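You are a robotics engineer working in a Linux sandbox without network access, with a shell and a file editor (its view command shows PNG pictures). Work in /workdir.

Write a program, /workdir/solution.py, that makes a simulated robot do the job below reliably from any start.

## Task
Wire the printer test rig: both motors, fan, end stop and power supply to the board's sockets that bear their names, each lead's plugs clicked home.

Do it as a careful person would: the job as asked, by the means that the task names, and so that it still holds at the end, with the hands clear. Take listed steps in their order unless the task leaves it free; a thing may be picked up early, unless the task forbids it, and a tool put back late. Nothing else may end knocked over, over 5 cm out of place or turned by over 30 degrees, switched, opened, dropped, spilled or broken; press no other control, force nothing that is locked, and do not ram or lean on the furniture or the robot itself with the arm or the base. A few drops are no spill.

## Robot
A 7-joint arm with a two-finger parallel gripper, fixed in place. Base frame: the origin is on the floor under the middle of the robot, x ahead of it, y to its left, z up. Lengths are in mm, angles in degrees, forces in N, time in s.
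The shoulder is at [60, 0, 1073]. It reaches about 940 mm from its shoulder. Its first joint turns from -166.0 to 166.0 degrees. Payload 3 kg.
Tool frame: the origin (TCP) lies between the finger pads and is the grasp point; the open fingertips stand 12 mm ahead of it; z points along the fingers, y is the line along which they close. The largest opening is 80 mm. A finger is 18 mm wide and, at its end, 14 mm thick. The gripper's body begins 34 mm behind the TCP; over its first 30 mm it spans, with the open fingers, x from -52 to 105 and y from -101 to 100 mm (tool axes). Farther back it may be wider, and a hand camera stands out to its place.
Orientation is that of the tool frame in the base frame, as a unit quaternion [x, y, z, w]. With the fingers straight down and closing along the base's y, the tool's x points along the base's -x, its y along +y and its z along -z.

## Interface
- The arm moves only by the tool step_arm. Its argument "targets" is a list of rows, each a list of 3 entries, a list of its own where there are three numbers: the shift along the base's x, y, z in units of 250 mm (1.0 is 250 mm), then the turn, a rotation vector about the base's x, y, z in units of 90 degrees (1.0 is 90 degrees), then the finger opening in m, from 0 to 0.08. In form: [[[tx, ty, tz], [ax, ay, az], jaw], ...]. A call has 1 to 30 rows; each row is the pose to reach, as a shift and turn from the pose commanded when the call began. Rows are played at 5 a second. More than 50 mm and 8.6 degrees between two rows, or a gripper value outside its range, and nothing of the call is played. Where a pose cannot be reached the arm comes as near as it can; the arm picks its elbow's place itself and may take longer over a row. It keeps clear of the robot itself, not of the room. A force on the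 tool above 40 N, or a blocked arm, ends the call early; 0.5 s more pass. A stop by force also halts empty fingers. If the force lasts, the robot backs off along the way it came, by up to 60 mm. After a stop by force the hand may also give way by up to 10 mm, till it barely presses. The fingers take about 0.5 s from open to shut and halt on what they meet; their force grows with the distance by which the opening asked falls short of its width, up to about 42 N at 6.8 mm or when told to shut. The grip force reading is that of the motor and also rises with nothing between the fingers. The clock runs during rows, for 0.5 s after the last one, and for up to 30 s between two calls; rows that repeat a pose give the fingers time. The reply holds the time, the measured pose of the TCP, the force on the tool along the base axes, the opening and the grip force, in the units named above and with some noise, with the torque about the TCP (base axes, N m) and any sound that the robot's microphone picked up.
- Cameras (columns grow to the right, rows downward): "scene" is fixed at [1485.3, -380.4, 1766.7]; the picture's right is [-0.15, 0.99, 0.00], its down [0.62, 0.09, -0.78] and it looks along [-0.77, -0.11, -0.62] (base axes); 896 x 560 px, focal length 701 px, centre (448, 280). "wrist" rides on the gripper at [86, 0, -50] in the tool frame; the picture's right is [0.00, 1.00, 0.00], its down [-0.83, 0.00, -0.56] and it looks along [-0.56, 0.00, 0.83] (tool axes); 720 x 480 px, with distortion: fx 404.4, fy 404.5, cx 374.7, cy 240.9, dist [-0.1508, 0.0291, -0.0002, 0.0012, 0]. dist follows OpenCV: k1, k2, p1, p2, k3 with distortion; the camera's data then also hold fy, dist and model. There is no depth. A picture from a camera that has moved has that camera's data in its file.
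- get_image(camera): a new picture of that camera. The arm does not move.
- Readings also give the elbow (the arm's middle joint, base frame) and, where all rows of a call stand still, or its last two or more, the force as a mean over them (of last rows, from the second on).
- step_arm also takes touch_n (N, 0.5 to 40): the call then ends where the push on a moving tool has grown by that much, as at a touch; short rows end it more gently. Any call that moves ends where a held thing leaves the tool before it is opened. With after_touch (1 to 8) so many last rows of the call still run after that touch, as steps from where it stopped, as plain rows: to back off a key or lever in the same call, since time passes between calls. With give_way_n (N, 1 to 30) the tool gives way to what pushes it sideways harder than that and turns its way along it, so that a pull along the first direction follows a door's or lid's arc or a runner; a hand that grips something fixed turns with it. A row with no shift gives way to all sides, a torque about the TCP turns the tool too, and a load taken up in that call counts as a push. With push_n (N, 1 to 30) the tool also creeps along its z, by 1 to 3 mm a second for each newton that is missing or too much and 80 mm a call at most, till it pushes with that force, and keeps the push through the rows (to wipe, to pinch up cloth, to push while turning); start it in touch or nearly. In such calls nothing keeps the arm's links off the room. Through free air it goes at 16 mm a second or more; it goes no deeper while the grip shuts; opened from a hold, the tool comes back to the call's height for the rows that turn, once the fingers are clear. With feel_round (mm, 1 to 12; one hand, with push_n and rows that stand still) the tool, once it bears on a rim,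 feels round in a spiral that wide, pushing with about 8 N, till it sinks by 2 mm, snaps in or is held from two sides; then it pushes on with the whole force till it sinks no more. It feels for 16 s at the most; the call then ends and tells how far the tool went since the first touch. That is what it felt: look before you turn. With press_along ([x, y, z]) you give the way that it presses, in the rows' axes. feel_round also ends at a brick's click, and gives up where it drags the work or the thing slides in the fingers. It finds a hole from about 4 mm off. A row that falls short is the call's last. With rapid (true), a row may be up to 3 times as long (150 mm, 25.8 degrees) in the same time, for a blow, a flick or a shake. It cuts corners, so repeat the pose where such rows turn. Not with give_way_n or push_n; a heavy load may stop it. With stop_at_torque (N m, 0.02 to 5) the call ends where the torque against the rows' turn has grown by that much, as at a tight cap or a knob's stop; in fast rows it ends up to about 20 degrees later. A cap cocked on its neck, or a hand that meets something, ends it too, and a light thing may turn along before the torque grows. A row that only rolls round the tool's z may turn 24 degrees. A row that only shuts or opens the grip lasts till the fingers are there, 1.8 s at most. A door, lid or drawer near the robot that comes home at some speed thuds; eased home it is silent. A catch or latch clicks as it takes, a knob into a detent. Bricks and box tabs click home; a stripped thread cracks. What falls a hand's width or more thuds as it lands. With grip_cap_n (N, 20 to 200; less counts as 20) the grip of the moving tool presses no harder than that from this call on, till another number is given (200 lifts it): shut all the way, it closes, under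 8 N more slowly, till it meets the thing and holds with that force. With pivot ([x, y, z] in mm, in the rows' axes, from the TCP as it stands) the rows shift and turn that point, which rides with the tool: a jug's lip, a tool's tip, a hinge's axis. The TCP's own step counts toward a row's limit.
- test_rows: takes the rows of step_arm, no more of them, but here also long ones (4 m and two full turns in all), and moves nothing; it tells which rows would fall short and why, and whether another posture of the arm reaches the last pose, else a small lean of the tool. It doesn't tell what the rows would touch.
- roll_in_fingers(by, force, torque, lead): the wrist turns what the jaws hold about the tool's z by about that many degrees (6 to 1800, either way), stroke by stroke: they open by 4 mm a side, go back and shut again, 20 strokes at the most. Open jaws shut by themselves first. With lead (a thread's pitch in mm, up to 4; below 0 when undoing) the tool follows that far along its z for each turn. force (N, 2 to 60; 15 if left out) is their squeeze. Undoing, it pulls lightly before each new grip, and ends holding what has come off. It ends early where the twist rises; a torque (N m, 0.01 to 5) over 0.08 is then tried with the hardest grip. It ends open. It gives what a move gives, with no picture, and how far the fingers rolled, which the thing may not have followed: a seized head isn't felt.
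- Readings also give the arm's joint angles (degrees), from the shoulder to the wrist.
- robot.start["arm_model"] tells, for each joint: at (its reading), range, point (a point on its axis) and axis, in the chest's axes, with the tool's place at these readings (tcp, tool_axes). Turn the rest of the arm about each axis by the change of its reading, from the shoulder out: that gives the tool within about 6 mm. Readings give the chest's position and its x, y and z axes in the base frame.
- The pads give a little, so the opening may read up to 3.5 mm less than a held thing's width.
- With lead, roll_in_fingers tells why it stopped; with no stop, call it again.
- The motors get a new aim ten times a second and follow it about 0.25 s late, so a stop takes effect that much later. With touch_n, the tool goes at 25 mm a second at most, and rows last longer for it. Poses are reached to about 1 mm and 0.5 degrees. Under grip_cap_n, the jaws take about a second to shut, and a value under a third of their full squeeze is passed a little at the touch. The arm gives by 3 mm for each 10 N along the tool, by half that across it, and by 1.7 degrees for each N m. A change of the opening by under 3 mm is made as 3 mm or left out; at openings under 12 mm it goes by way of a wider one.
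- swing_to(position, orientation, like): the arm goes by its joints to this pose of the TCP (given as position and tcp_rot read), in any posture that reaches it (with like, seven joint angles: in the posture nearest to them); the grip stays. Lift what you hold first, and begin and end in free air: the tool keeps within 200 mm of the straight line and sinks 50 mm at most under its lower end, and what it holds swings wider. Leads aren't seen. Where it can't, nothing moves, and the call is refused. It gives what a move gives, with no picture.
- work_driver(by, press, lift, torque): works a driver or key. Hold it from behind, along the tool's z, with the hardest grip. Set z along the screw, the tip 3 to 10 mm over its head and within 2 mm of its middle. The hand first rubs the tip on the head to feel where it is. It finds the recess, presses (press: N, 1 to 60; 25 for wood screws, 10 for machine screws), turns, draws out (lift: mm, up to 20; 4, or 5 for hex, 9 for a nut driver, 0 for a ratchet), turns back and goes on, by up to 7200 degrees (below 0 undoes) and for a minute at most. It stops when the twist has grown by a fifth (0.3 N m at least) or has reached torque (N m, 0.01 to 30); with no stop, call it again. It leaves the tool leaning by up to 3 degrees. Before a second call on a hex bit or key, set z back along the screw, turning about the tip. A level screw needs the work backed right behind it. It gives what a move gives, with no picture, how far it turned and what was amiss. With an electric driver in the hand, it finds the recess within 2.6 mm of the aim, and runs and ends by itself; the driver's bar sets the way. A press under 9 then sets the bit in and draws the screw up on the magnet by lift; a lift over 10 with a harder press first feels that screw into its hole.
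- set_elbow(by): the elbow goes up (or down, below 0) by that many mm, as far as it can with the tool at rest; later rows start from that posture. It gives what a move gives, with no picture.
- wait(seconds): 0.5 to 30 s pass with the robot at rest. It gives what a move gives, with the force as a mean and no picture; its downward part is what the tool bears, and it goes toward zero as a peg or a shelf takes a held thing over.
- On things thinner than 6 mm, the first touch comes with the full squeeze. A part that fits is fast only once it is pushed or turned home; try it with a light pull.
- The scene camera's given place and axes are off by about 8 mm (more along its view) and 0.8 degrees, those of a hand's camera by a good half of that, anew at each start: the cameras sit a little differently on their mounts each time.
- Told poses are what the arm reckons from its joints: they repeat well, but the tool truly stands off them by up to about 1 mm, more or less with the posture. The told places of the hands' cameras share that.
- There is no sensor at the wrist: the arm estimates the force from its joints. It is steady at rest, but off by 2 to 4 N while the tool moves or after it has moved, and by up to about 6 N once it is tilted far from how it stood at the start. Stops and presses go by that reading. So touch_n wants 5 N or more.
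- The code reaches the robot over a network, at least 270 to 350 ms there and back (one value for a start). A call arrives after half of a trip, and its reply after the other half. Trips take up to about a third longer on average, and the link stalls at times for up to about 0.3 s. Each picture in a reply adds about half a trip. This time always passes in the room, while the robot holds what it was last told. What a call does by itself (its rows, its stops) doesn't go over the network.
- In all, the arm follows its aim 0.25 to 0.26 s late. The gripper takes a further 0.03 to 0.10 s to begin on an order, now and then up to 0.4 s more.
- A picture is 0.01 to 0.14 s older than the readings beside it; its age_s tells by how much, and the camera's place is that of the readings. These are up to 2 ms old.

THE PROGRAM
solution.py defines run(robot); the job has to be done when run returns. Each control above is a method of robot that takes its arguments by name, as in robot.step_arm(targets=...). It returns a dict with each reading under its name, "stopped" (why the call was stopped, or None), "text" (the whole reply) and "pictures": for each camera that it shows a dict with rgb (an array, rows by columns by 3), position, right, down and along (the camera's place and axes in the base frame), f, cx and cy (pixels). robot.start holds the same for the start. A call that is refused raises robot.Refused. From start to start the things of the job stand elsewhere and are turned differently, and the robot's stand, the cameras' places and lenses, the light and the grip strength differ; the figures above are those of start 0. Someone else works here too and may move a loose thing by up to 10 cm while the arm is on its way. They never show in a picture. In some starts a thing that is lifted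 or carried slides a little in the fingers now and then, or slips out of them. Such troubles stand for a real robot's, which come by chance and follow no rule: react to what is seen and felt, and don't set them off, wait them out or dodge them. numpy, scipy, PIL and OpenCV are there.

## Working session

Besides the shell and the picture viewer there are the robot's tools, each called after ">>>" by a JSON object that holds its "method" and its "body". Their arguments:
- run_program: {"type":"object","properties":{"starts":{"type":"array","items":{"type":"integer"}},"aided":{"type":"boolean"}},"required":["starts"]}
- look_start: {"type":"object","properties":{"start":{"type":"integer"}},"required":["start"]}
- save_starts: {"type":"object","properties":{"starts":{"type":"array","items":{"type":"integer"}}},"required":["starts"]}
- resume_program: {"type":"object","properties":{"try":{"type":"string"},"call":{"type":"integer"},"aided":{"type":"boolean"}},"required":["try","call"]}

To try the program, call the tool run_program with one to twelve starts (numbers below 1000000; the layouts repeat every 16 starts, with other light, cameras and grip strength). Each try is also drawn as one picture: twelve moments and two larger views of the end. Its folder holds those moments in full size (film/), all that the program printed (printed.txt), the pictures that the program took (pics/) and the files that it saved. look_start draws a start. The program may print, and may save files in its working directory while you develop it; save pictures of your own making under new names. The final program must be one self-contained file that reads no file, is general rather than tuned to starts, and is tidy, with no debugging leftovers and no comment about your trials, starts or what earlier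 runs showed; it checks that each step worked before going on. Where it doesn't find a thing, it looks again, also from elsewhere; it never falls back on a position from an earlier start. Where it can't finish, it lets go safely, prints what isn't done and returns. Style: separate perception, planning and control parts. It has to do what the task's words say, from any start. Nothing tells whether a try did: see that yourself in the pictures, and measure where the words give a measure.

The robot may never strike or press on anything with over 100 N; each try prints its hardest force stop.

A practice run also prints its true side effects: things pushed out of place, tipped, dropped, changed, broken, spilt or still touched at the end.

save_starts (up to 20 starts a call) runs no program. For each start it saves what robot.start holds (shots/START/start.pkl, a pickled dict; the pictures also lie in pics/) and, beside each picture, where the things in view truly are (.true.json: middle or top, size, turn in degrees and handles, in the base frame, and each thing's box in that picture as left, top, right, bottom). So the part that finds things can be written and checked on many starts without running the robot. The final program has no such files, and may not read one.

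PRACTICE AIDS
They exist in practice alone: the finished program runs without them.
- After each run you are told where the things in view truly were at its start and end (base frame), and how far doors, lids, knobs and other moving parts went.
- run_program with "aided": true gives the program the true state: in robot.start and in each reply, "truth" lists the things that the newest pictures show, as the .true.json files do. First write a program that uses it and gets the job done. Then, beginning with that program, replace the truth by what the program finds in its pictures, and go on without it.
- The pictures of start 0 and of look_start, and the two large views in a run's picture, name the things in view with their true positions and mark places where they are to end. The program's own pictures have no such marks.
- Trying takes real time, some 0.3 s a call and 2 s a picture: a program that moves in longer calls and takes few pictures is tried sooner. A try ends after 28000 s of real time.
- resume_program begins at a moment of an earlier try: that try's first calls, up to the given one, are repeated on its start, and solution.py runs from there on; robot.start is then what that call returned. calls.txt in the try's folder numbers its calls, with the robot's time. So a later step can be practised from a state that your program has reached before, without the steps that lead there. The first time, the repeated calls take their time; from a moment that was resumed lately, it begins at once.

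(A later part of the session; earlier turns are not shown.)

```bash
cd /workdir; cat src/c_plan*; cat src/d_ctrl*
```

```text
# ======================================================================================================
# Planning
# ======================================================================================================

Grasp = namedtuple('Grasp', 'pose approach opening width held cost')
Wall = namedtuple('Wall', 'point height')
Posture = namedtuple('Posture', 'azimuth stretch bend twist')

STAND_ANGLES = (25, 21, 17, 13, 9, 5)           # between the fingers and a plug that has been stood up
READY = 11                                      # how far off that angle a plug still goes in with ease
STEEPEST = 105                                  # the greatest angle from which it can be stood up
OVERSHOOT = 2                                   # makes up for the pads' give while a plug is stood up
LEAST_HOOK = 3.2                                # how far at least its nose has to reach down behind the wall
LEAST_BEND = 16                                 # with a straighter wrist the arm's last joints wind up
MOST_CANT = (23, 33)                            # beyond it the pads jam on a plug's edges: across its width, its thickness
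BODY_MARGIN = 3
APPROACH = 45                                   # the length of the straight way in to a grasp
DRAG = 45                                       # how far a plug is drawn over the bench to free it
FREE_BENCH = (-70, 150)                         # from where to where along x a plug may be drawn
PINCH_OPENING = 14                              # the fingers' opening round a cord
HOPELESS = 20                                   # the cost of a grasp that only serves to move a plug
SHALLOW = 80                                    # mm2: with less of a plug between the pads, that is all a grasp does
ON_SUPPLY = (105, 141, 41)
# Level places within a cord's length of each socket, where the lead's other plug can wait.
PARKING = {
    'board Y MOTOR': [ON_SUPPLY], 'Y MOTOR': [(70, -205, 0)],
    'board FAN': [(98, 146, 41)], 'FAN': [(75, -230, 0)],
    'board POWER': [(70, 225, 0), ON_SUPPLY], 'POWER SUPPLY': [(65, 235, 0)],
    'board X MOTOR': [(85, -230, 0), (30, -230, 0)], 'X MOTOR': [(85, 150, 41)],
    'board END STOP': [(80, -218, 0), (30, -212, 0)], 'END STOP': [(60, -250, 0)],
}
GRASP_ANGLES = np.array(list(itertools.product(range(0, 360, 10), (-30, -20, -10, 0, 8, 16, 24, 32), range(-24, 25, 8))))
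GRASP_TURNS = np.array([hand_turn(*angles) for angles in GRASP_ANGLES])


def hand_body_points():
    grow = np.array([[-BODY_MARGIN], [BODY_MARGIN]])
    rim = np.concatenate([np.linspace(a, b, 8) for a, b in zip(CAMERA_OUTLINE, CAMERA_OUTLINE[1:])])
    camera = [np.c_[rim[:, 0] + 1, np.full(len(rim), y), rim[:, 1] + BODY_MARGIN] for y in (-15, -5, 5, 15)]
    return np.concatenate([skin(b + grow, step) for b, step in zip(HAND_BLOCKS, (9, 10, 25))] + camera)


HAND_BODY = hand_body_points()


def hand_points(opening):
    return np.concatenate([skin(b, 4.6) for b in finger_blocks(opening)] + [HAND_BODY])


def plug_points(lead):
    return np.concatenate([skin(PLUG_BODY, 5), skin(nose_box(lead), 4)])


def upright(angle, across=0):
    """The best pose in the tool frame for a plug that is held across its width (0) or its thickness (1)."""
    R = turn(Y, angle) @ turn(Z, 0 if across else 90)
    return Pose(R, [-1, 0, 8] - R @ PLUG_MIDDLE)


def winding(pose, tether):
    """How far a cord has to go round the fingers from the held plug to the place where it is fast."""
    return 0.0 if tether is None else wrap(heading(tether - pose.p) - hand_angles(pose.R)[0])


def swivel(held, degrees):
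    """A held plug after a small turn by a push on its nose: it turns about a point behind the pads' patch."""
    R = turn(Y, degrees)
    centre = pad_patch(held)[0] - Z * 3
    return Pose(R, centre - R @ centre) @ held


class Swing:
    """How the hand turns a held plug about its nose, which is hooked behind a wall that looks along y."""

    def __init__(self, lead, held, goal, wall, lean, margin):
        self.wall, self.lean, self.turns, self.tips, self.plugs = wall, lean, [], [], []
        nose = corners(nose_box(lead))[1::2]
        tip = nose[np.argmax(held(nose) @ turn(Y, stand_angle(held)) @ X)]
        start, end = stand_angle(held), goal - OVERSHOOT
        self.depth = 6.0
        for angle in np.linspace(start, end, max(2, int((start - end) / 4) + 2)):
            R = hand_turn(90, np.interp(angle - end, (0, 50), (min(lean, end + 6), lean)))
            held = swivel(held, angle - stand_angle(held))
            self.turns.append(R)
            self.plugs.append(held)
            self.tips.append(held(tip) * [1, 0, 1])
            _, ahead, above = R @ (PAD[1] * [1, 0, 1] - self.tips[-1])
            self.depth = min(self.depth, wall.height - np.ptp(held(nose) @ R[2]), above - margin if ahead < 0.5 else np.inf)
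        self.depth = max(self.depth, LEAST_HOOK)
        self.last = len(self.turns) - 1

    def pose(self, step, ahead=0):
        """The hand's pose that pushes the plug on by some steps, yet stays as low as the step that it is at."""
        k = min(step + ahead, self.last)
        R = self.turns[k]
        aside, down = R @ self.tips[k], R @ self.tips[step] + Z * self.depth
        return Pose(R, self.wall.point - [*aside[:2], down[2]])

    def step_at(self, pose):
        """How many steps the wall must have turned the plug with the hand at that pose."""
        return max(0, int((pose(self.tips)[:, 1] < self.wall.point[1] + 0.4).sum()) - 1)


class Planner:
    """Knows what stands where and what the arm reaches; works out poses and ways for the hand."""

    def __init__(self, shoulder):
        self.shoulder = shoulder
        self.plugged = set()

    # ---- room and reach

    def clearance(self, points):
        """The least distance from the points to the bench, the rig and the plugs that are in."""
        blocks = [BENCH, *PARTS.values(), *BEHIND_RIG]
        for name in self.plugged:
            blocks += [box(-5.5, 5.5, -8, 8, 0, 20) + SOCKETS[name].top, box(-3, 3, -3, 3, 20, 29) + SOCKETS[name].top]
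        points = points[points[:, 2] < 130]
        if not len(points):
            return 30.0
        low, high = points.min(0) - 30, points.max(0) + 30
        near = [b for b in blocks if (b[0] < high).all() and (b[1] > low).all()]
        return min([30.0] + [box_distance(points[points[:, 2] < b[1, 2] + 30], b).min(initial=30) for b in near])

    def yaw_middle(self, p):
        """The hand's yaw at which its last joint is in the middle of its range."""
        return heading(p - self.shoulder) - TWIST_MIDDLE

    def posture(self, pose):
        """With the elbow up: the wrist's bearing and distance from the shoulder, its bend and the last joint."""
        along = pose.R[:, 2]
        flange = pose.p - HAND_LENGTH * along - self.shoulder
        forearm, first = flange, None
        for _ in range(4):
            outward = forearm - along * (forearm @ along)
            wrist = flange - WRIST_OFFSET * outward / norm(outward)
            stretch, azimuth = norm(wrist), heading(wrist)
            d = np.clip(stretch, 100, UPPER_ARM + FOREARM - 1)
            at_wrist = np.arccos((d * d + FOREARM ** 2 - UPPER_ARM ** 2) / (2 * d * FOREARM))
            slope = np.arcsin(wrist[2] / stretch) - at_wrist - np.radians(FOREARM_OFFSET)
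            forearm = np.r_[wrist[:2] / norm(wrist[:2]) * np.cos(slope), np.sin(slope)]
            bend = np.degrees(np.arccos(forearm @ along))
            first = first or Posture(azimuth, stretch, 0.0, wrap(azimuth - hand_angles(pose.R)[0], TWIST_MIDDLE))
            if bend < 12 or forearm @ outward < 0:
                return first._replace(bend=bend * np.sign(forearm @ outward))
        twist = np.degrees(np.arctan2(outward @ pose.R[:, 1], -outward @ pose.R[:, 0]))
        return Posture(azimuth, stretch, bend, wrap(twist, TWIST_MIDDLE))

    def strain(self, pose):
        """Under 0 where the arm takes the pose with ease, over 1 where it can't."""
        _, stretch, bend, twist = self.posture(pose)
        return max((stretch - 692) / 20, (250 - stretch) / 25, (LEAST_BEND - bend) / 30, (abs(twist - TWIST_MIDDLE) - 145) / 14)

    def eased(self, pose):
        """The pose, leaning as much more as the reach asks, or as much less as keeps the wrist bent."""
        across = turn(Z, heading(pose.p - self.shoulder)) @ Y
        leaning = [Pose(turn(across, -more) @ pose.R, pose.p) for more in sorted(range(-48, 41, 4), key=abs)]
        return next((pose for pose in leaning if self.strain(pose) <= 0), None) or min(leaning, key=self.strain)

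    def level(self, pose):
        """The pose with the fingers as nearly straight down as the arm takes with ease; high up, drawn within reach."""
        R, outward = hand_turn(hand_angles(pose.R)[0]), turn(Z, heading(pose.p - self.shoulder)) @ X
        level = self.eased(Pose(R, pose.p))
        while level.p[2] > 250 and self.posture(level).stretch > 708:
            level = self.eased(Pose(R, level.p - outward * 20))
        return level

    def tipped(self, place):
        """The hand's pose at that place with its back, the side away from the camera, well down."""
        return self.eased(Pose(hand_turn(90, -55), place))

    def levelled(self, waypoints):
        """The waypoints and enough poses between them, all level, so that the lean follows the hand's turning."""
        legs = zip(waypoints, waypoints[1:])
        return [self.level(pose) for pose in waypoints[:1] + [pose for a, b in legs for pose in self.between(a, b, 250, 40)]]

    def plain_joints(self, pose):
        """About the joint angles for that pose with the elbow up and the shoulder not wound."""
        azimuth, _, bend, twist = self.posture(pose)
        return [azimuth, 0, 0, 110, 0, bend, twist]

    def plug_angle(self, socket, across=0):
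        """The stand angle with which a plug that is so held is best brought to that socket; it may turn out steeper."""
        def cost(angle):
            home = seated(socket) @ upright(angle).inv
            strain = max(0.0, self.strain(Pose(hand_turn(0, angle), home.p)))
            return strain + (not self.insertions(upright(angle - READY), socket))

        def cramped(angle):
            return sum(not self.insertions(upright(angle + more, 1), socket) for more in (3, 8))

        best = min(STAND_ANGLES, key=cost)
        return min(STAND_ANGLES[STAND_ANGLES.index(best):], key=cramped) if across else best

    def takes(self, socket, across):
        """Whether there is room for the hand at that socket with a plug that is so held."""
        return bool(self.insertions(upright(self.plug_angle(socket, across) + 3, across), socket))

    def stands(self, held, socket):
        """Whether the held plug needs no more standing up for that socket."""
        over = stand_angle(held) - self.plug_angle(socket, held_across(held))
        return over < 4 or (over <= READY and bool(self.insertions(held, socket)))

    def between(self, a, b, mm=45.0, degrees=8.0):
        """Poses from a (not included) to b, which keep the last joint within its range."""
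        ends = [hand_angles(pose.R) for pose in (a, b)]
        for angles, pose in zip(ends, (a, b)):
            angles[0] = wrap(angles[0], self.yaw_middle(pose.p - HAND_LENGTH * pose.R[:, 2]))
        change = ends[1] - ends[0]
        swing = np.hypot(abs(change[0]) + abs(change[2]), change[1])
        n = max(1, int(np.ceil(max(norm(b.p - a.p) / mm, swing / degrees))))
        return [Pose(hand_turn(*(ends[0] + change * k / n)), a.p + (b.p - a.p) * k / n) for k in range(1, n + 1)]

    def way(self, start, goal, points, least=0.0, margin=8.0):
        """Waypoints up, across and down, no higher than it takes to keep the points clear."""
        for z in np.arange(max(least, min(start.p[2], goal.p[2])), 300, 10):
            a, b = (pose + Z * max(0, z - pose.p[2]) for pose in (start, goal))
            if all(self.clearance(pose(points)) >= margin for pose in self.between(a, b, 15, 10)):
                return [a, b, goal]
        return [start, goal]

    def view(self, target, distance, yaw=0.0, lean=0.0):
        """The hand's pose that has the target in the middle of its picture; it leans as its reach asks."""
        turns = [hand_turn(yaw, lean + more) for more in sorted(range(-30, 41, 5), key=abs)]
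        poses = [Pose(R, np.asarray(target, float) - R @ (CAMERA_AT + distance * CAMERA_ALONG)) for R in turns]
        return min(poses, key=lambda pose: max(0.0, self.strain(pose)))

    def tether(self, lead):
        """Where the lead's cord is fast, if one of its plugs is in."""
        for name in (lead.board, lead.device):
            if name in self.plugged:
                return seated(name)([0, 0, PLUG_RELIEF[0, 2]])
        return None

    def under_cord(self, place):
        """Whether the cord of a wired lead may run over that place, where a finger would hook it."""
        runs = [np.linspace(SOCKETS[lead.board].top, SOCKETS[lead.device].top, 12)
                for lead in LEADS if {lead.board, lead.device} <= self.plugged]
        return any(norm((points - place)[:, :2], axis=1).min() < 45 for points in runs)

    # ---- picking

    def grasp(self, plug, mates, others, socket, missed):
        """The best way to pick that plug for that socket, or None.

        It keeps clear of its mates, the plugs beside it; it shuns the other points of leads and the missed grasps.
        """
        goals = [self.plug_angle(socket, across) for across in (0, 1)]
        narrow = 4.0 if self.takes(socket, 1) else HOPELESS
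        choices = []
        for (_, lean, roll), R in zip(GRASP_ANGLES, turn(Z, heading(-plug.R[:, 2])) @ GRASP_TURNS):
            held = Pose(R.T @ plug.R)
            across = held_across(held)
            skew = np.degrees(np.arccos(min(1.0, abs(held.R[1, across]))))
            angle = stand_angle(held)
            canted = np.degrees(np.arctan2(abs(held.R[1, 1 - across]), abs(held.R[1, across])))
            if skew > 38 or canted > MOST_CANT[across] or abs(angle) > 125:
                continue
            work = 1.5 + max(0, angle - 90) / 5 if goals[across] < angle < STEEPEST else HOPELESS
            if abs(angle - goals[across]) < READY:
                work = 0.0
            work += sum(4 for pose in missed if norm(pose.p - plug.p) < 25 and norm(pose.R - R) < 0.4)
            choices.append((work + (skew / 12) ** 2 + abs(lean) / 30 + abs(roll) / 10 + narrow * across, R, across, skew))
        best = None
        for cost, R, across, skew in sorted(choices, key=lambda choice: choice[0]):
            if best and cost >= best.cost:
                break
            width = 2 * PLUG_BODY[1, across]
            for spare, more in ((12, 0.0), (6, 1.0)):
                grasp = self.grasp_with(plug, R, width, width + spare + skew / 3, others)
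                if grasp and (not best or cost + more + grasp.cost < best.cost) and self.clears(grasp, mates):
                    best = grasp._replace(cost=cost + more + grasp.cost)
        return best

    @staticmethod
    def clears(grasp, plugs):
        """Whether the fingers pass those plugs on their way to the grasp, and shut without them."""
        reach = grasp.opening / 2 + PAD[1, 1]
        swept = box(PAD[0, 0], PAD[1, 0], -reach, reach, -60, PAD[1, 2])
        return all(box_distance((grasp.pose.inv @ plug)(skin(PLUG_BODY, 3)), swept).min() > 0 for plug in plugs)

    def grasp_with(self, plug, R, width, opening, others=np.zeros((0, 3))):
        """The deepest grasp with the hand so turned; its cost is that of its flaws."""
        angle = stand_angle(Pose(R.T @ plug.R))
        sideways = R @ turn(Y, angle - 90 * np.sign(angle)) @ Z
        pose = Pose(R, plug([0, 0, -13]) - R[:, 2] * 6.3)
        if self.strain(pose) > 1:
            return None
        hand = hand_points(opening)
        for _ in range(7):
            missing = 1.0 - self.clearance(pose(hand))
            if missing < 0.05:
                break
            pose = pose + R[:, 2] * -max(0.4, missing)
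        held = self.squared(pose.inv @ plug)
        area = pad_patch(held)[1]
        if missing >= 0.05 or area < 35:
            return None
        for approach in (sideways, R[:, 2]):
            if min(self.clearance((pose + approach * -back)(hand)) for back in (8, 18, 30, APPROACH)) >= 0.9:
                between = box(-10, 10, -opening / 2 - 15, opening / 2 + 15, -25, 16)
                in_the_way = (box_distance(pose.inv(others), between) < 0).sum()
                cost = max(0, 140 - area) / 12 + 2 * max(0, self.strain(pose)) + min(8, np.sqrt(in_the_way))
                return Grasp(pose, approach, opening, width, held, cost + HOPELESS * (area < SHALLOW))
        return None

    def drags(self, plug, others, missed):
        """The ways to draw a plug from among the leads' other points under the shut fingertips: cost, first and last pose."""
        body, middle, hand = plug(skin(PLUG_BODY, 5)), plug(PLUG_MIDDLE), hand_points(0)
        for angle in range(0, 360, 20):
            way, steps = turn(Z, angle) @ X, np.linspace(0, DRAG, 4)
            top = np.r_[middle[:2], body[:, 2].max() + PAD[1, 2]]
            start = self.level(Pose(hand_turn(wrap(2 * angle) / 2), top + way * 3))
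            end = start + way * DRAG
            room = min(self.clearance(np.r_[body + Z * 3, start(hand)] + way * step) for step in steps)
            tried = any(norm(pose.p - start.p) < 7 for pose in missed)
            if room > 0 and not tried and self.strain(end) <= 1 and FREE_BENCH[0] < end.p[0] < FREE_BENCH[1]:
                crowd = sum((norm(others - middle - way * step, axis=1) < 24).sum() for step in steps[1:])
                yield crowd / 20 - self.clearance(end(hand) + Z * 30) + 5 * abs(way @ plug.R[:, 2]), start, end

    def pinch(self, stretches, leads, ends, missed):
        """The hand's pose that pinches one of those stretches of a cord, near an end and clear of the leads' points."""
        hand, found = hand_points(PINCH_OPENING), []
        between = box(-11, 11, -PINCH_OPENING / 2 - 15, PINCH_OPENING / 2 + 15, -60, 14)
        for (middle, along), side in itertools.product(stretches, (1, -1)):
            pose = self.level(Pose(hand_turn(heading(along * side)), middle))
            pose = pose + pose.R[:, 2] * -3
            for _ in range(4):
                pose = pose + pose.R[:, 2] * min(0.0, self.clearance(pose(hand)))
            depth = PAD[1, 2] - pose.inv(middle)[2]
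            if abs(along[2]) > 0.8 or depth < -1 or self.clearance(pose(hand)) < -0.3 or self.strain(pose) > 1:
                continue
            inside = leads[box_distance(pose.inv(leads), between) < 0]
            strays = (norm(np.cross(inside - middle, along), axis=1) > 5).sum()
            far = min([norm(middle - end) for end in ends], default=0)
            awkward = 2 * max(0, self.strain(pose)) + abs(hand_angles(pose.R)[0]) / 180
            tried = sum(norm(other.p - pose.p) < 15 for other in missed)
            cost = strays / 3 + far / 40 + max(0, 5 - depth) / 2 + awkward + HOPELESS * tried
            found.append((cost, pose))
        return min(found, key=lambda f: f[0])[1] if found else None

    def lay_down(self, points, held, spot, cord):
        """The hand's pose that has the held plug just over a spot: nearly lying, its tail to where its cord goes."""
        flat, yaw = float(np.clip(stand_angle(held) - 90, -30, 30)), heading(cord - spot)
        choices = sorted(itertools.product(range(-150, 151, 15), range(0, 61, 5)), key=lambda c: abs(c[0]) + 2 * c[1])
        poses = [Pose(hand_turn(yaw + aside, flat + more), spot) for aside, more in choices if flat + more <= 40]
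        lowered = []
        for pose in sorted(poses, key=lambda pose: max(0.0, self.strain(pose)))[:40]:
            pose = pose + (Z * 25 - pose.R @ held(PLUG_MIDDLE))
            for _ in range(6):
                pose = pose + Z * (1.5 - self.clearance(pose(points)))
            lowered.append(pose)
            if pose(held(corners(PLUG_BODY)))[:, 2].min() < spot[2] + 9:
                return pose
        return min(lowered, key=lambda pose: pose.p[2])

    @staticmethod
    def squared(held):
        """A plug's pose in the tool frame once the pads have closed on it."""
        across = held_across(held)
        axis = held.R[:, across] * np.sign(held.R[1, across])
        R = Rotation.align_vectors([Y], [axis])[0].as_matrix() @ held.R
        return Pose(R, held(PLUG_MIDDLE) * [1, 0, 1] - R @ PLUG_MIDDLE)

    # ---- standing a plug up between the pads

    def walls(self):
        """Upright faces of the rig that look to the left, over which the hand leans with a well bent wrist."""
        for name, socket in SOCKETS.items():
            if name not in self.plugged:
                yield Wall(socket.top + Y * 9.5, socket.height)
        yield Wall(np.r_[56, PARTS['supply'][1, 1:]], 30)

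    def swing(self, lead, held, socket, near, margin=2.2, blocked=()):
        """The best way to stand up a plug that is near that place for that socket, or None.

        The fingertips are to pass over the wall by the margin; swings like the blocked ones come last.
        """
        hand, goal, tether = hand_points(16), self.plug_angle(socket, held_across(held)), self.tether(lead)
        found = []
        for wall, lean in itertools.product(self.walls(), (48, 42, 36, 31)):
            slant = stand_angle(held) - lean
            if slant > 64 or (lean == 48 and slant < 48):
                continue
            swing = Swing(lead, held, goal, wall, lean, margin)
            start = swing.pose(0) + Y * 3
            poses = [start + Z * 15, swing.pose(swing.last)] + [swing.pose(k) for k in range(0, swing.last, 3)]
            wound = abs(winding(poses[1], tether))
            if tether is not None and norm((start.p - tether)[:2]) + wound / 4 > CORD_LENGTH - 55:
                continue
            strain = max(self.strain(pose) for pose in poses)
            poses += [swing.pose(k, 3) + Z * 1.5 for k in range(0, swing.last, 3)]
            swept = [(start @ held)(skin(PLUG_BODY, 5))] + [pose(hand) for pose in poses]
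            if strain > 1 or min(map(self.clearance, swept)) < 0.7:
                continue
            detour = norm((wall.point - near)[:2]) + (0 if tether is None else norm((wall.point - SOCKETS[socket].top)[:2]))
            cost = detour / 70 + max(0, slant - 45) / 5 + 6 - swing.depth + 3 * max(0, strain) + max(0, wound - 150) / 10
            cost += sum(4 + 4 * (lean >= other.lean) for other in blocked if norm(other.wall.point - wall.point) < 1)
            found.append((cost, swing))
        return min(found, key=lambda f: f[0])[1] if found else None

    def layings(self, lead):
        """The sockets that may take the lead's first plug, each with a place for the second one to wait; on the left first."""
        found, plugged = [], self.plugged
        for first, second in ((lead.board, lead.device), (lead.device, lead.board)):
            self.plugged = plugged - {second} | {first}
            if first == lead.board or self.swing(lead, upright(85) + [4, 0, -1.5], second, SOCKETS[first].top):
                found += [(first, np.array(spot, float)) for spot in PARKING[first]]
        self.plugged = plugged
        return sorted(found, key=lambda laying: laying[1][1] < 0)

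    # ---- plugging in

    def insertions(self, held, socket, tether=None):
        """The hand's poses with the held plug home in the socket, the best first."""
        centred = held + Y * -held(PLUG_MIDDLE)[1]
        hand = hand_points(abs(held.R[1]) @ [16, 11, 0] + 3)
        found = []
        for flip in (1, -1):
            pose = seated(socket, flip) @ centred.inv
            room = min(self.clearance((pose + Z * up)(hand)) for up in (0, 15))
            if room > -0.7 and self.clearance(pose(HAND_BODY)) > 0.5 and self.strain(pose) <= 1:
                cost = max(0, self.strain(pose)) + abs(hand_angles(pose.R)[0]) / 30 + abs(winding(pose, tether)) / 90
                found.append((cost, seated(socket, flip) @ held.inv))
        return [pose for _, pose in sorted(found, key=lambda f: f[0])]


# ======================================================================================================
# Control
# ======================================================================================================

class Arm:
    """Moves the hand through poses that are given in the working frame."""

    def __init__(self, robot):
        self.robot = robot
        self.reply = robot.start
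        self.frame = Pose()
        self.jaw = min(80.0, self.reply['width'])
        self.aim = self.pose
        self.sounds = Counter()
        self.hitch = None                       # why the last move ended early

    @property
    def pose(self):
        told = Pose(Rotation.from_quat(self.reply['tcp_rot']).as_matrix(), self.reply['position'])
        return self.frame.inv @ told

    @property
    def width(self):
        return self.reply['width']

    @property
    def grips(self):
        return self.width > 8 and self.width - self.jaw > 0.5 and self.reply['grip_force'] > 5

    @property
    def pinches(self):
        """Whether the shut fingers hold something as thin as a cord."""
        return self.jaw == 0 and 1.2 < self.width <= 8

    @property
    def force(self):
        return self.frame.R.T @ np.asarray(self.reply.get('mean force', self.reply['ft_force']), float)

    def work_in(self, frame):
        self.aim = frame.inv @ self.frame @ self.aim
        self.frame = frame

    def row(self, pose):
        shift = self.frame.R @ (pose.p - self.aim.p) / 250
        swing = self.frame.R @ turn_vector(pose.R @ self.aim.R.T) / 90
        return [shift.tolist(), swing.tolist(), self.jaw / 1000]

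    def note(self, reply):
        """Takes in the reply to a move; tells whether the move came to its end."""
        self.reply = reply
        self.sounds.update(re.findall('snap|pop', str(reply.get('heard', ''))))
        self.hitch = reply['stopped'] or ('a pose is out of reach' if 'out of reach' in reply['text'] else None)
        if self.hitch:
            self.aim = self.pose
        return not self.hitch

    def follow(self, poses, jaw=None, rest=0, **options):
        """Plays the poses as rows; tells whether they were all reached without a stop."""
        if jaw is not None:
            self.jaw = float(np.clip(jaw, 0, 80))
        poses = list(poses) or [self.aim]
        poses += poses[-1:] * rest
        while poses:
            n = 1
            while n < min(30, len(poses)) and norm(turn_vector(poses[n].R @ self.aim.R.T)) < 165:
                n += 1
            try:
                reply = self.robot.step_arm(targets=[self.row(pose) for pose in poses[:n]], **options)
            except self.robot.Refused as refusal:
                self.hitch = str(refusal)
                return False
            if not self.note(reply):
                return False
            self.aim, poses = poses[n - 1], poses[n:]
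        return True

    def change_posture(self, joints):
        """Keeps the hand's pose and takes the posture that is nearest to those joint angles, if there is a way."""
        try:
            self.note(self.robot.swing_to(position=list(self.reply['position']), orientation=list(self.reply['tcp_rot']),
                                          like=[float(angle) for angle in joints]))
        except self.robot.Refused:
            pass
        self.aim = self.pose

    def picture(self, camera='wrist'):
        return self.robot.get_image(camera=camera)['pictures'][camera]
```

```bash
cd /workdir; sed -n 275,365p src/e_job.py; cat src/b3_held.py
```

```text
        arm, lead = self.arm, self.lead
        place = self.places.get(lead, self.search[0])
        views = self.look(place) + self.look(place, yaw=65)
        block = box(-130, 130, -130, 130, 1.5, 160) + np.multiply(place, [1, 1, 0])
        points = {other: lead_points(views, other, block) for other in LEADS}
        ends = [plug(PLUG_RELIEF.mean(0)) for plug in find_plugs(views[:3], lead, self.plan.plugged)]
        pose = self.plan.pinch(cord_stretches(points[lead]), np.concatenate(list(points.values())), ends, self.missed)
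        if not pose:
            raise Setback('the cord can not be pinched where it lies')
        self.travel(pose + pose.R[:, 2] * -40, ABOVE_CORDS, jaw=PINCH_OPENING)
        self.missed.append(pose)
        self.reach(pose)
        self.shut()
        if not arm.pinches:
            raise Setback('the fingers missed the cord')
        return -HANGING[2] - min([norm(pose.p - end) for end in ends] + [100])

    def lay_out(self, length):
        """Lifts a lead by its pinched cord, of which that length hangs down, and lays it along the free bench."""
        plan, start = self.plan, self.arm.aim
        spot = np.array([0, self.free_lane(), 0])
        up, over = (plan.level(Pose(R, [*p[:2], ABOVE_CORDS + length])) for R, p in ((start.R, start.p), (DOWN, spot)))
        self.move(plan.eased(start + Z * 60), mm=5, touch_n=14)
        self.move(up, over, mm=30, rest=5)
        arc = [spot + [0.6 * length * np.sin(a), a * 15, 20 + length * np.cos(a)] for a in np.linspace(0, np.pi / 2, 14)]
        self.move(*(plan.level(Pose(DOWN, p)) for p in arc), mm=20)
        self.places[self.lead] = spot + X * 40
        self.release(30, rise=25)
        self.shake_off()

    def free_lane(self):
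        """How far to the left the lead can be put down: in its own place, but well clear of the rig."""
        lane = self.lanes.get(self.lead, LANE)
        return np.copysign(np.clip(abs(lane), LANE, 420), lane)

    def reach(self, pose):
        """Feels its way to the pose; tells whether it got there, or nearly."""
        near = pose + pose.R[:, 2] * -3
        poses = self.plan.between(self.arm.aim, near, 5) + self.plan.between(near, pose, 1.1)
        return self.arm.follow(poses, touch_n=8) or norm(self.arm.pose.p - pose.p) < 4.5

    def shut(self):
        """Shuts the fingers; if they run up on something, a little higher."""
        if not self.arm.follow([], jaw=0, rest=1, grip_cap_n=GRIP):
            self.arm.follow([self.arm.aim + Z], rest=2)

    def take(self, pose, width, held):
        """Shuts the fingers on a plug of that width, which is to be so held with the hand at that pose."""
        arm = self.arm
        if not self.reach(pose):
            raise Setback('something is in the way of the fingers')
        self.shut()
        if not arm.grips or abs(arm.width - width + 0.5) > 1.5:
            raise Setback('the fingers did not close squarely on the plug')
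        self.held = arm.pose.inv @ pose @ held

    def release(self, spare=4.5, then=None, rise=90):
        """Lets go and draws the hand out along its fingers; then it rises, with that opening."""
        arm = self.arm
        arm.follow([Pose(arm.aim.R, arm.pose.p)])
        arm.follow([], jaw=max(arm.width, 11) + spare, rest=1)
        self.held = None
        if arm.aim.p[2] < ABOVE_CORDS:
            self.go(arm.aim + arm.aim.R[:, 2] * -25, mm=12)
            self.go(self.plan.eased(arm.aim + Z * rise), mm=30, jaw=then)

    def grip_seated(self, socket, *angles):
        """Takes hold of the plug in that socket, at one of those stand angles if there is room for it."""
        plan = self.plan
        plan.plugged.discard(socket)
        holds = [(home, upright(angle)) for angle in (*angles, plan.plug_angle(socket))
                 for home in plan.insertions(upright(angle), socket)]
        openings = [opening for opening in (32, 26) if holds and plan.clearance(holds[0][0](hand_points(opening))) > 0]
        plan.plugged.add(socket)
        if not holds:
            raise Setback('the plug can not be reached in its socket')
        home, held = holds[0]
        self.travel(home + home.R[:, 2] * -35, ABOVE_CORDS, jaw=max(openings, default=20))
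        for aside in (1.2, -1.2, 3, -3, None):
            if self.reach(home) or aside is None:
                break
            home = holds[0][0] + Y * aside
            self.move(home + home.R[:, 2] * -30, mm=10)
        self.take(home, 16, held)

    def vacate(self, socket):
        self.plan.plugged.discard(socket)
        self.loosened.discard(socket)

    def unplug(self, socket, angle):
        self.grip_seated(socket, angle)


# ---- a plug between the pads

def slipped(held, x, y, z, degrees):
    """A held plug after a shift and a turn about its middle."""
    R = turn(Y, degrees)
    middle = held(PLUG_MIDDLE)
    return Pose(R, middle + [x, y, z] - R @ middle) @ held


def can_be_held(held):
    return pad_patch(held)[1] > 3 and -130 < stand_angle(held) < 130


Outline = namedtuple('Outline', 'points normals radii worth any_colour')


class HeldPlug:
    """Fits a plug's outline to the edges in a view of the hand; a state is a slip from the expected pose."""

    def __init__(self, view, lead, expected, width, doubt):
        self.view, self.model, self.expected, self.width = view, PlugModel(lead), expected, width
        self.doubt = np.array([doubt[0], 2, doubt[0], doubt[1]])
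        self.slopes = {}
        for sigma in (1.6, 0.8):
            soft = cv2.GaussianBlur(np.sqrt(view.rgb + 8), (0, 0), sigma)
            self.slopes[sigma] = [cv2.Sobel(soft, cv2.CV_32F, *order) * sigma / 8 for order in ((1, 0), (0, 1))]
        hue = cv2.GaussianBlur(view.rgb + 6, (0, 0), 0.8)
        hue /= hue.sum(2, keepdims=True)
        own = np.median(view.sample(hue, view.tool(expected(skin(box(-4, 4, -1, 1, -14, -6), 2)))), 0)
        self.alike = np.float32(ramp(norm(hue - own, axis=2), 0.04 + 0.5 * norm(own - 1 / 3), 0.015 + 0.2 * norm(own - 1 / 3)))

    def edge_strength(self, sigma, pixels, outline):
        """How clearly the plug ends at those pixels; the last but one axis runs along the outline."""
        right, down = (self.view.read(slope, pixels) for slope in self.slopes[sigma])
        inside = np.maximum(self.view.read(self.alike, pixels - 2.5 * sigma * outline.normals), outline.any_colour)
        return norm(right * outline.normals[:, :1] + down * outline.normals[:, 1:], axis=-1) * (0.25 + 0.75 * inside)

    def outline(self, held):
        """The edges of the silhouette and of the body's nearest face: tool-frame points, outward in the picture."""
        view = self.view
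        pieces = list(held(self.model.cores[:3]))
        towards = held.R[:, :2].T @ (CAMERA_AT - held.p) * abs(held.R[1, 1::-1])
        side = np.argmax(abs(towards))
        pieces.append(pieces[0][self.model.cores[0][:, side] * towards[side] > 0])
        radii = self.model.radii[[0, 1, 2, 0]]
        shapes, scale = [view.project(view.tool(piece)) for piece in pieces], view.scale(view.tool(held.p))
        rows = []
        for k, (piece, shape) in enumerate(zip(pieces, shapes)):
            order = cv2.convexHull(np.float32(shape), returnPoints=False)[:, 0]
            for i, j in zip(order, np.roll(order, -1)):
                edge = shape[j] - shape[i]
                if norm(edge) < 3 or (k == 3 and abs(edge[1]) > abs(edge[0])):
                    continue
                count = int(norm(edge) / 3) + 1
                along = (np.arange(count)[:, None] + 0.5) / count
                normal = edge[::-1] * [1, -1] / norm(edge)
                pixels = shape[i] + along * edge + normal * radii[k] * scale
                bare = pixels[:, 1] < view.size[1] - 6
                for m in {0, 1, 2} - {k} if k < 3 else ():
                    bare &= outline_distance(pixels, shapes[m]) > (radii[m] + 0.5) * scale
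                rows += [(*point, *normal, radii[k], k) for point in (piece[i] + along * (piece[j] - piece[i]))[bare]]
        points, normals, radii, piece = np.split(np.array(rows), [3, 5, 6], axis=1)
        middle, half = held(PLUG_MIDDLE)[1], self.width / 2 - radii[:, 0]
        pinched = (piece[:, 0] == 0) & (abs(normals[:, 0]) > 0.7) & (abs(points[:, 0]) < 10) & (points[:, 2] < 12.5)
        points[pinched, 1] = np.clip(points[:, 1], middle - half, middle + half)[pinched]
        return Outline(points, normals, radii, np.where(pinched, 0.3, 1.0), (piece[:, 0] == 2) | (normals[:, 1] > 0.7))

    def shown(self, points, outline):
        local = self.view.pose.inv(self.view.tool(points))
        return self.view.pixels_of(local) + outline.normals * outline.radii * self.view.focal[0] / local[..., 2:]

    def unlikeliness(self, states):
        return np.log1p(((states / self.doubt) ** 2).sum(-1))

    def search(self):
        """The best states on a coarse grid, one for each of three ranges of the angle."""
        view = self.view
        shifts = np.stack(np.meshgrid(np.arange(-8, 8.1, 1.0), (-1, 0, 1), np.arange(-8.25, 8.3, 0.75)), -1).reshape(-1, 1, 3)
        inside = np.concatenate([skin(box(-5, 5, -3, 3, -17, -3), 5), skin(box(-1, 1, -1, 1, 1, 5), 2)])
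        best = []
        for degrees in np.arange(-35, 36, 5):
            held = slipped(self.expected, 0, 0, 0, degrees)
            outline = self.outline(held)
            strength = self.edge_strength(1.6, self.shown(outline.points + shifts, outline), outline)
            states = np.c_[shifts[:, 0], np.full(len(shifts), degrees)]
            score = np.average(strength / (strength + 0.35), 1, outline.worth) - 0.012 * self.unlikeliness(states)
            score += 0.25 * view.sample(self.alike, view.tool(held(inside) + shifts)).mean(1)
            best.append((score.max(), *states[np.argmax(score)]))
        return [np.array(max(best[k:k + 5])[1:]) for k in (0, 5, 10)]

    def refine(self, state):
        """The state near that one whose outline lies on edges, and the share that does, less where its colour goes on."""
        for reach in (5, 4, 3, 2):
            steps = np.arange(-reach, reach + 0.01, 0.2)[:, None]
            held = slipped(self.expected, *state)
            outline = self.outline(held)
            pixels = self.shown(outline.points, outline)
            strength = self.edge_strength(0.8, pixels + steps[:, None] * outline.normals, outline)
            peak = np.argmax(strength * (1 - 0.25 * (steps / reach) ** 2), 0)
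            height = strength[peak, np.arange(len(peak))]
            weight = outline.worth * (abs(steps[peak, 0]) < reach - 0.1) * height / (height + 0.3)
            edges, own = pixels + steps[peak] * outline.normals, held.inv(outline.points)

            def misses(s):
                off = ((self.shown(slipped(self.expected, *s)(own), outline) - edges) * outline.normals).sum(1)
                return np.r_[off * weight, s / self.doubt * 0.5]

            fit = least_squares(misses, state, loss='soft_l1', f_scale=0.3, xtol=1e-3)
            state = fit.x
        share = np.average((abs(fit.fun[:-4]) < 0.7 * weight) & (height > 0.15), weights=outline.worth)
        beyond = self.view.read(self.alike, edges + 7 * outline.normals)
        return state, share - 0.25 * np.average(beyond, weights=1e-6 + (outline.worth > 0.5) * (outline.normals[:, 1] < 0.5))


def find_held(view, lead, expected, width, doubt):
    """The pose of the plug in the tool frame, which may be off the expected one by about doubt (mm, degrees)."""
    plug = HeldPlug(view, lead, expected, width, doubt)
    fits = [plug.refine(state) for state in [np.zeros(4)] + plug.search()]
    fits = [fit for fit in fits if can_be_held(slipped(expected, *fit[0]))] + [(np.zeros(4), 0.3)]
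    state, score = max(fits, key=lambda fit: fit[1] - 0.04 * plug.unlikeliness(fit[0]))
    return Sighting(slipped(expected, *state), score)
```

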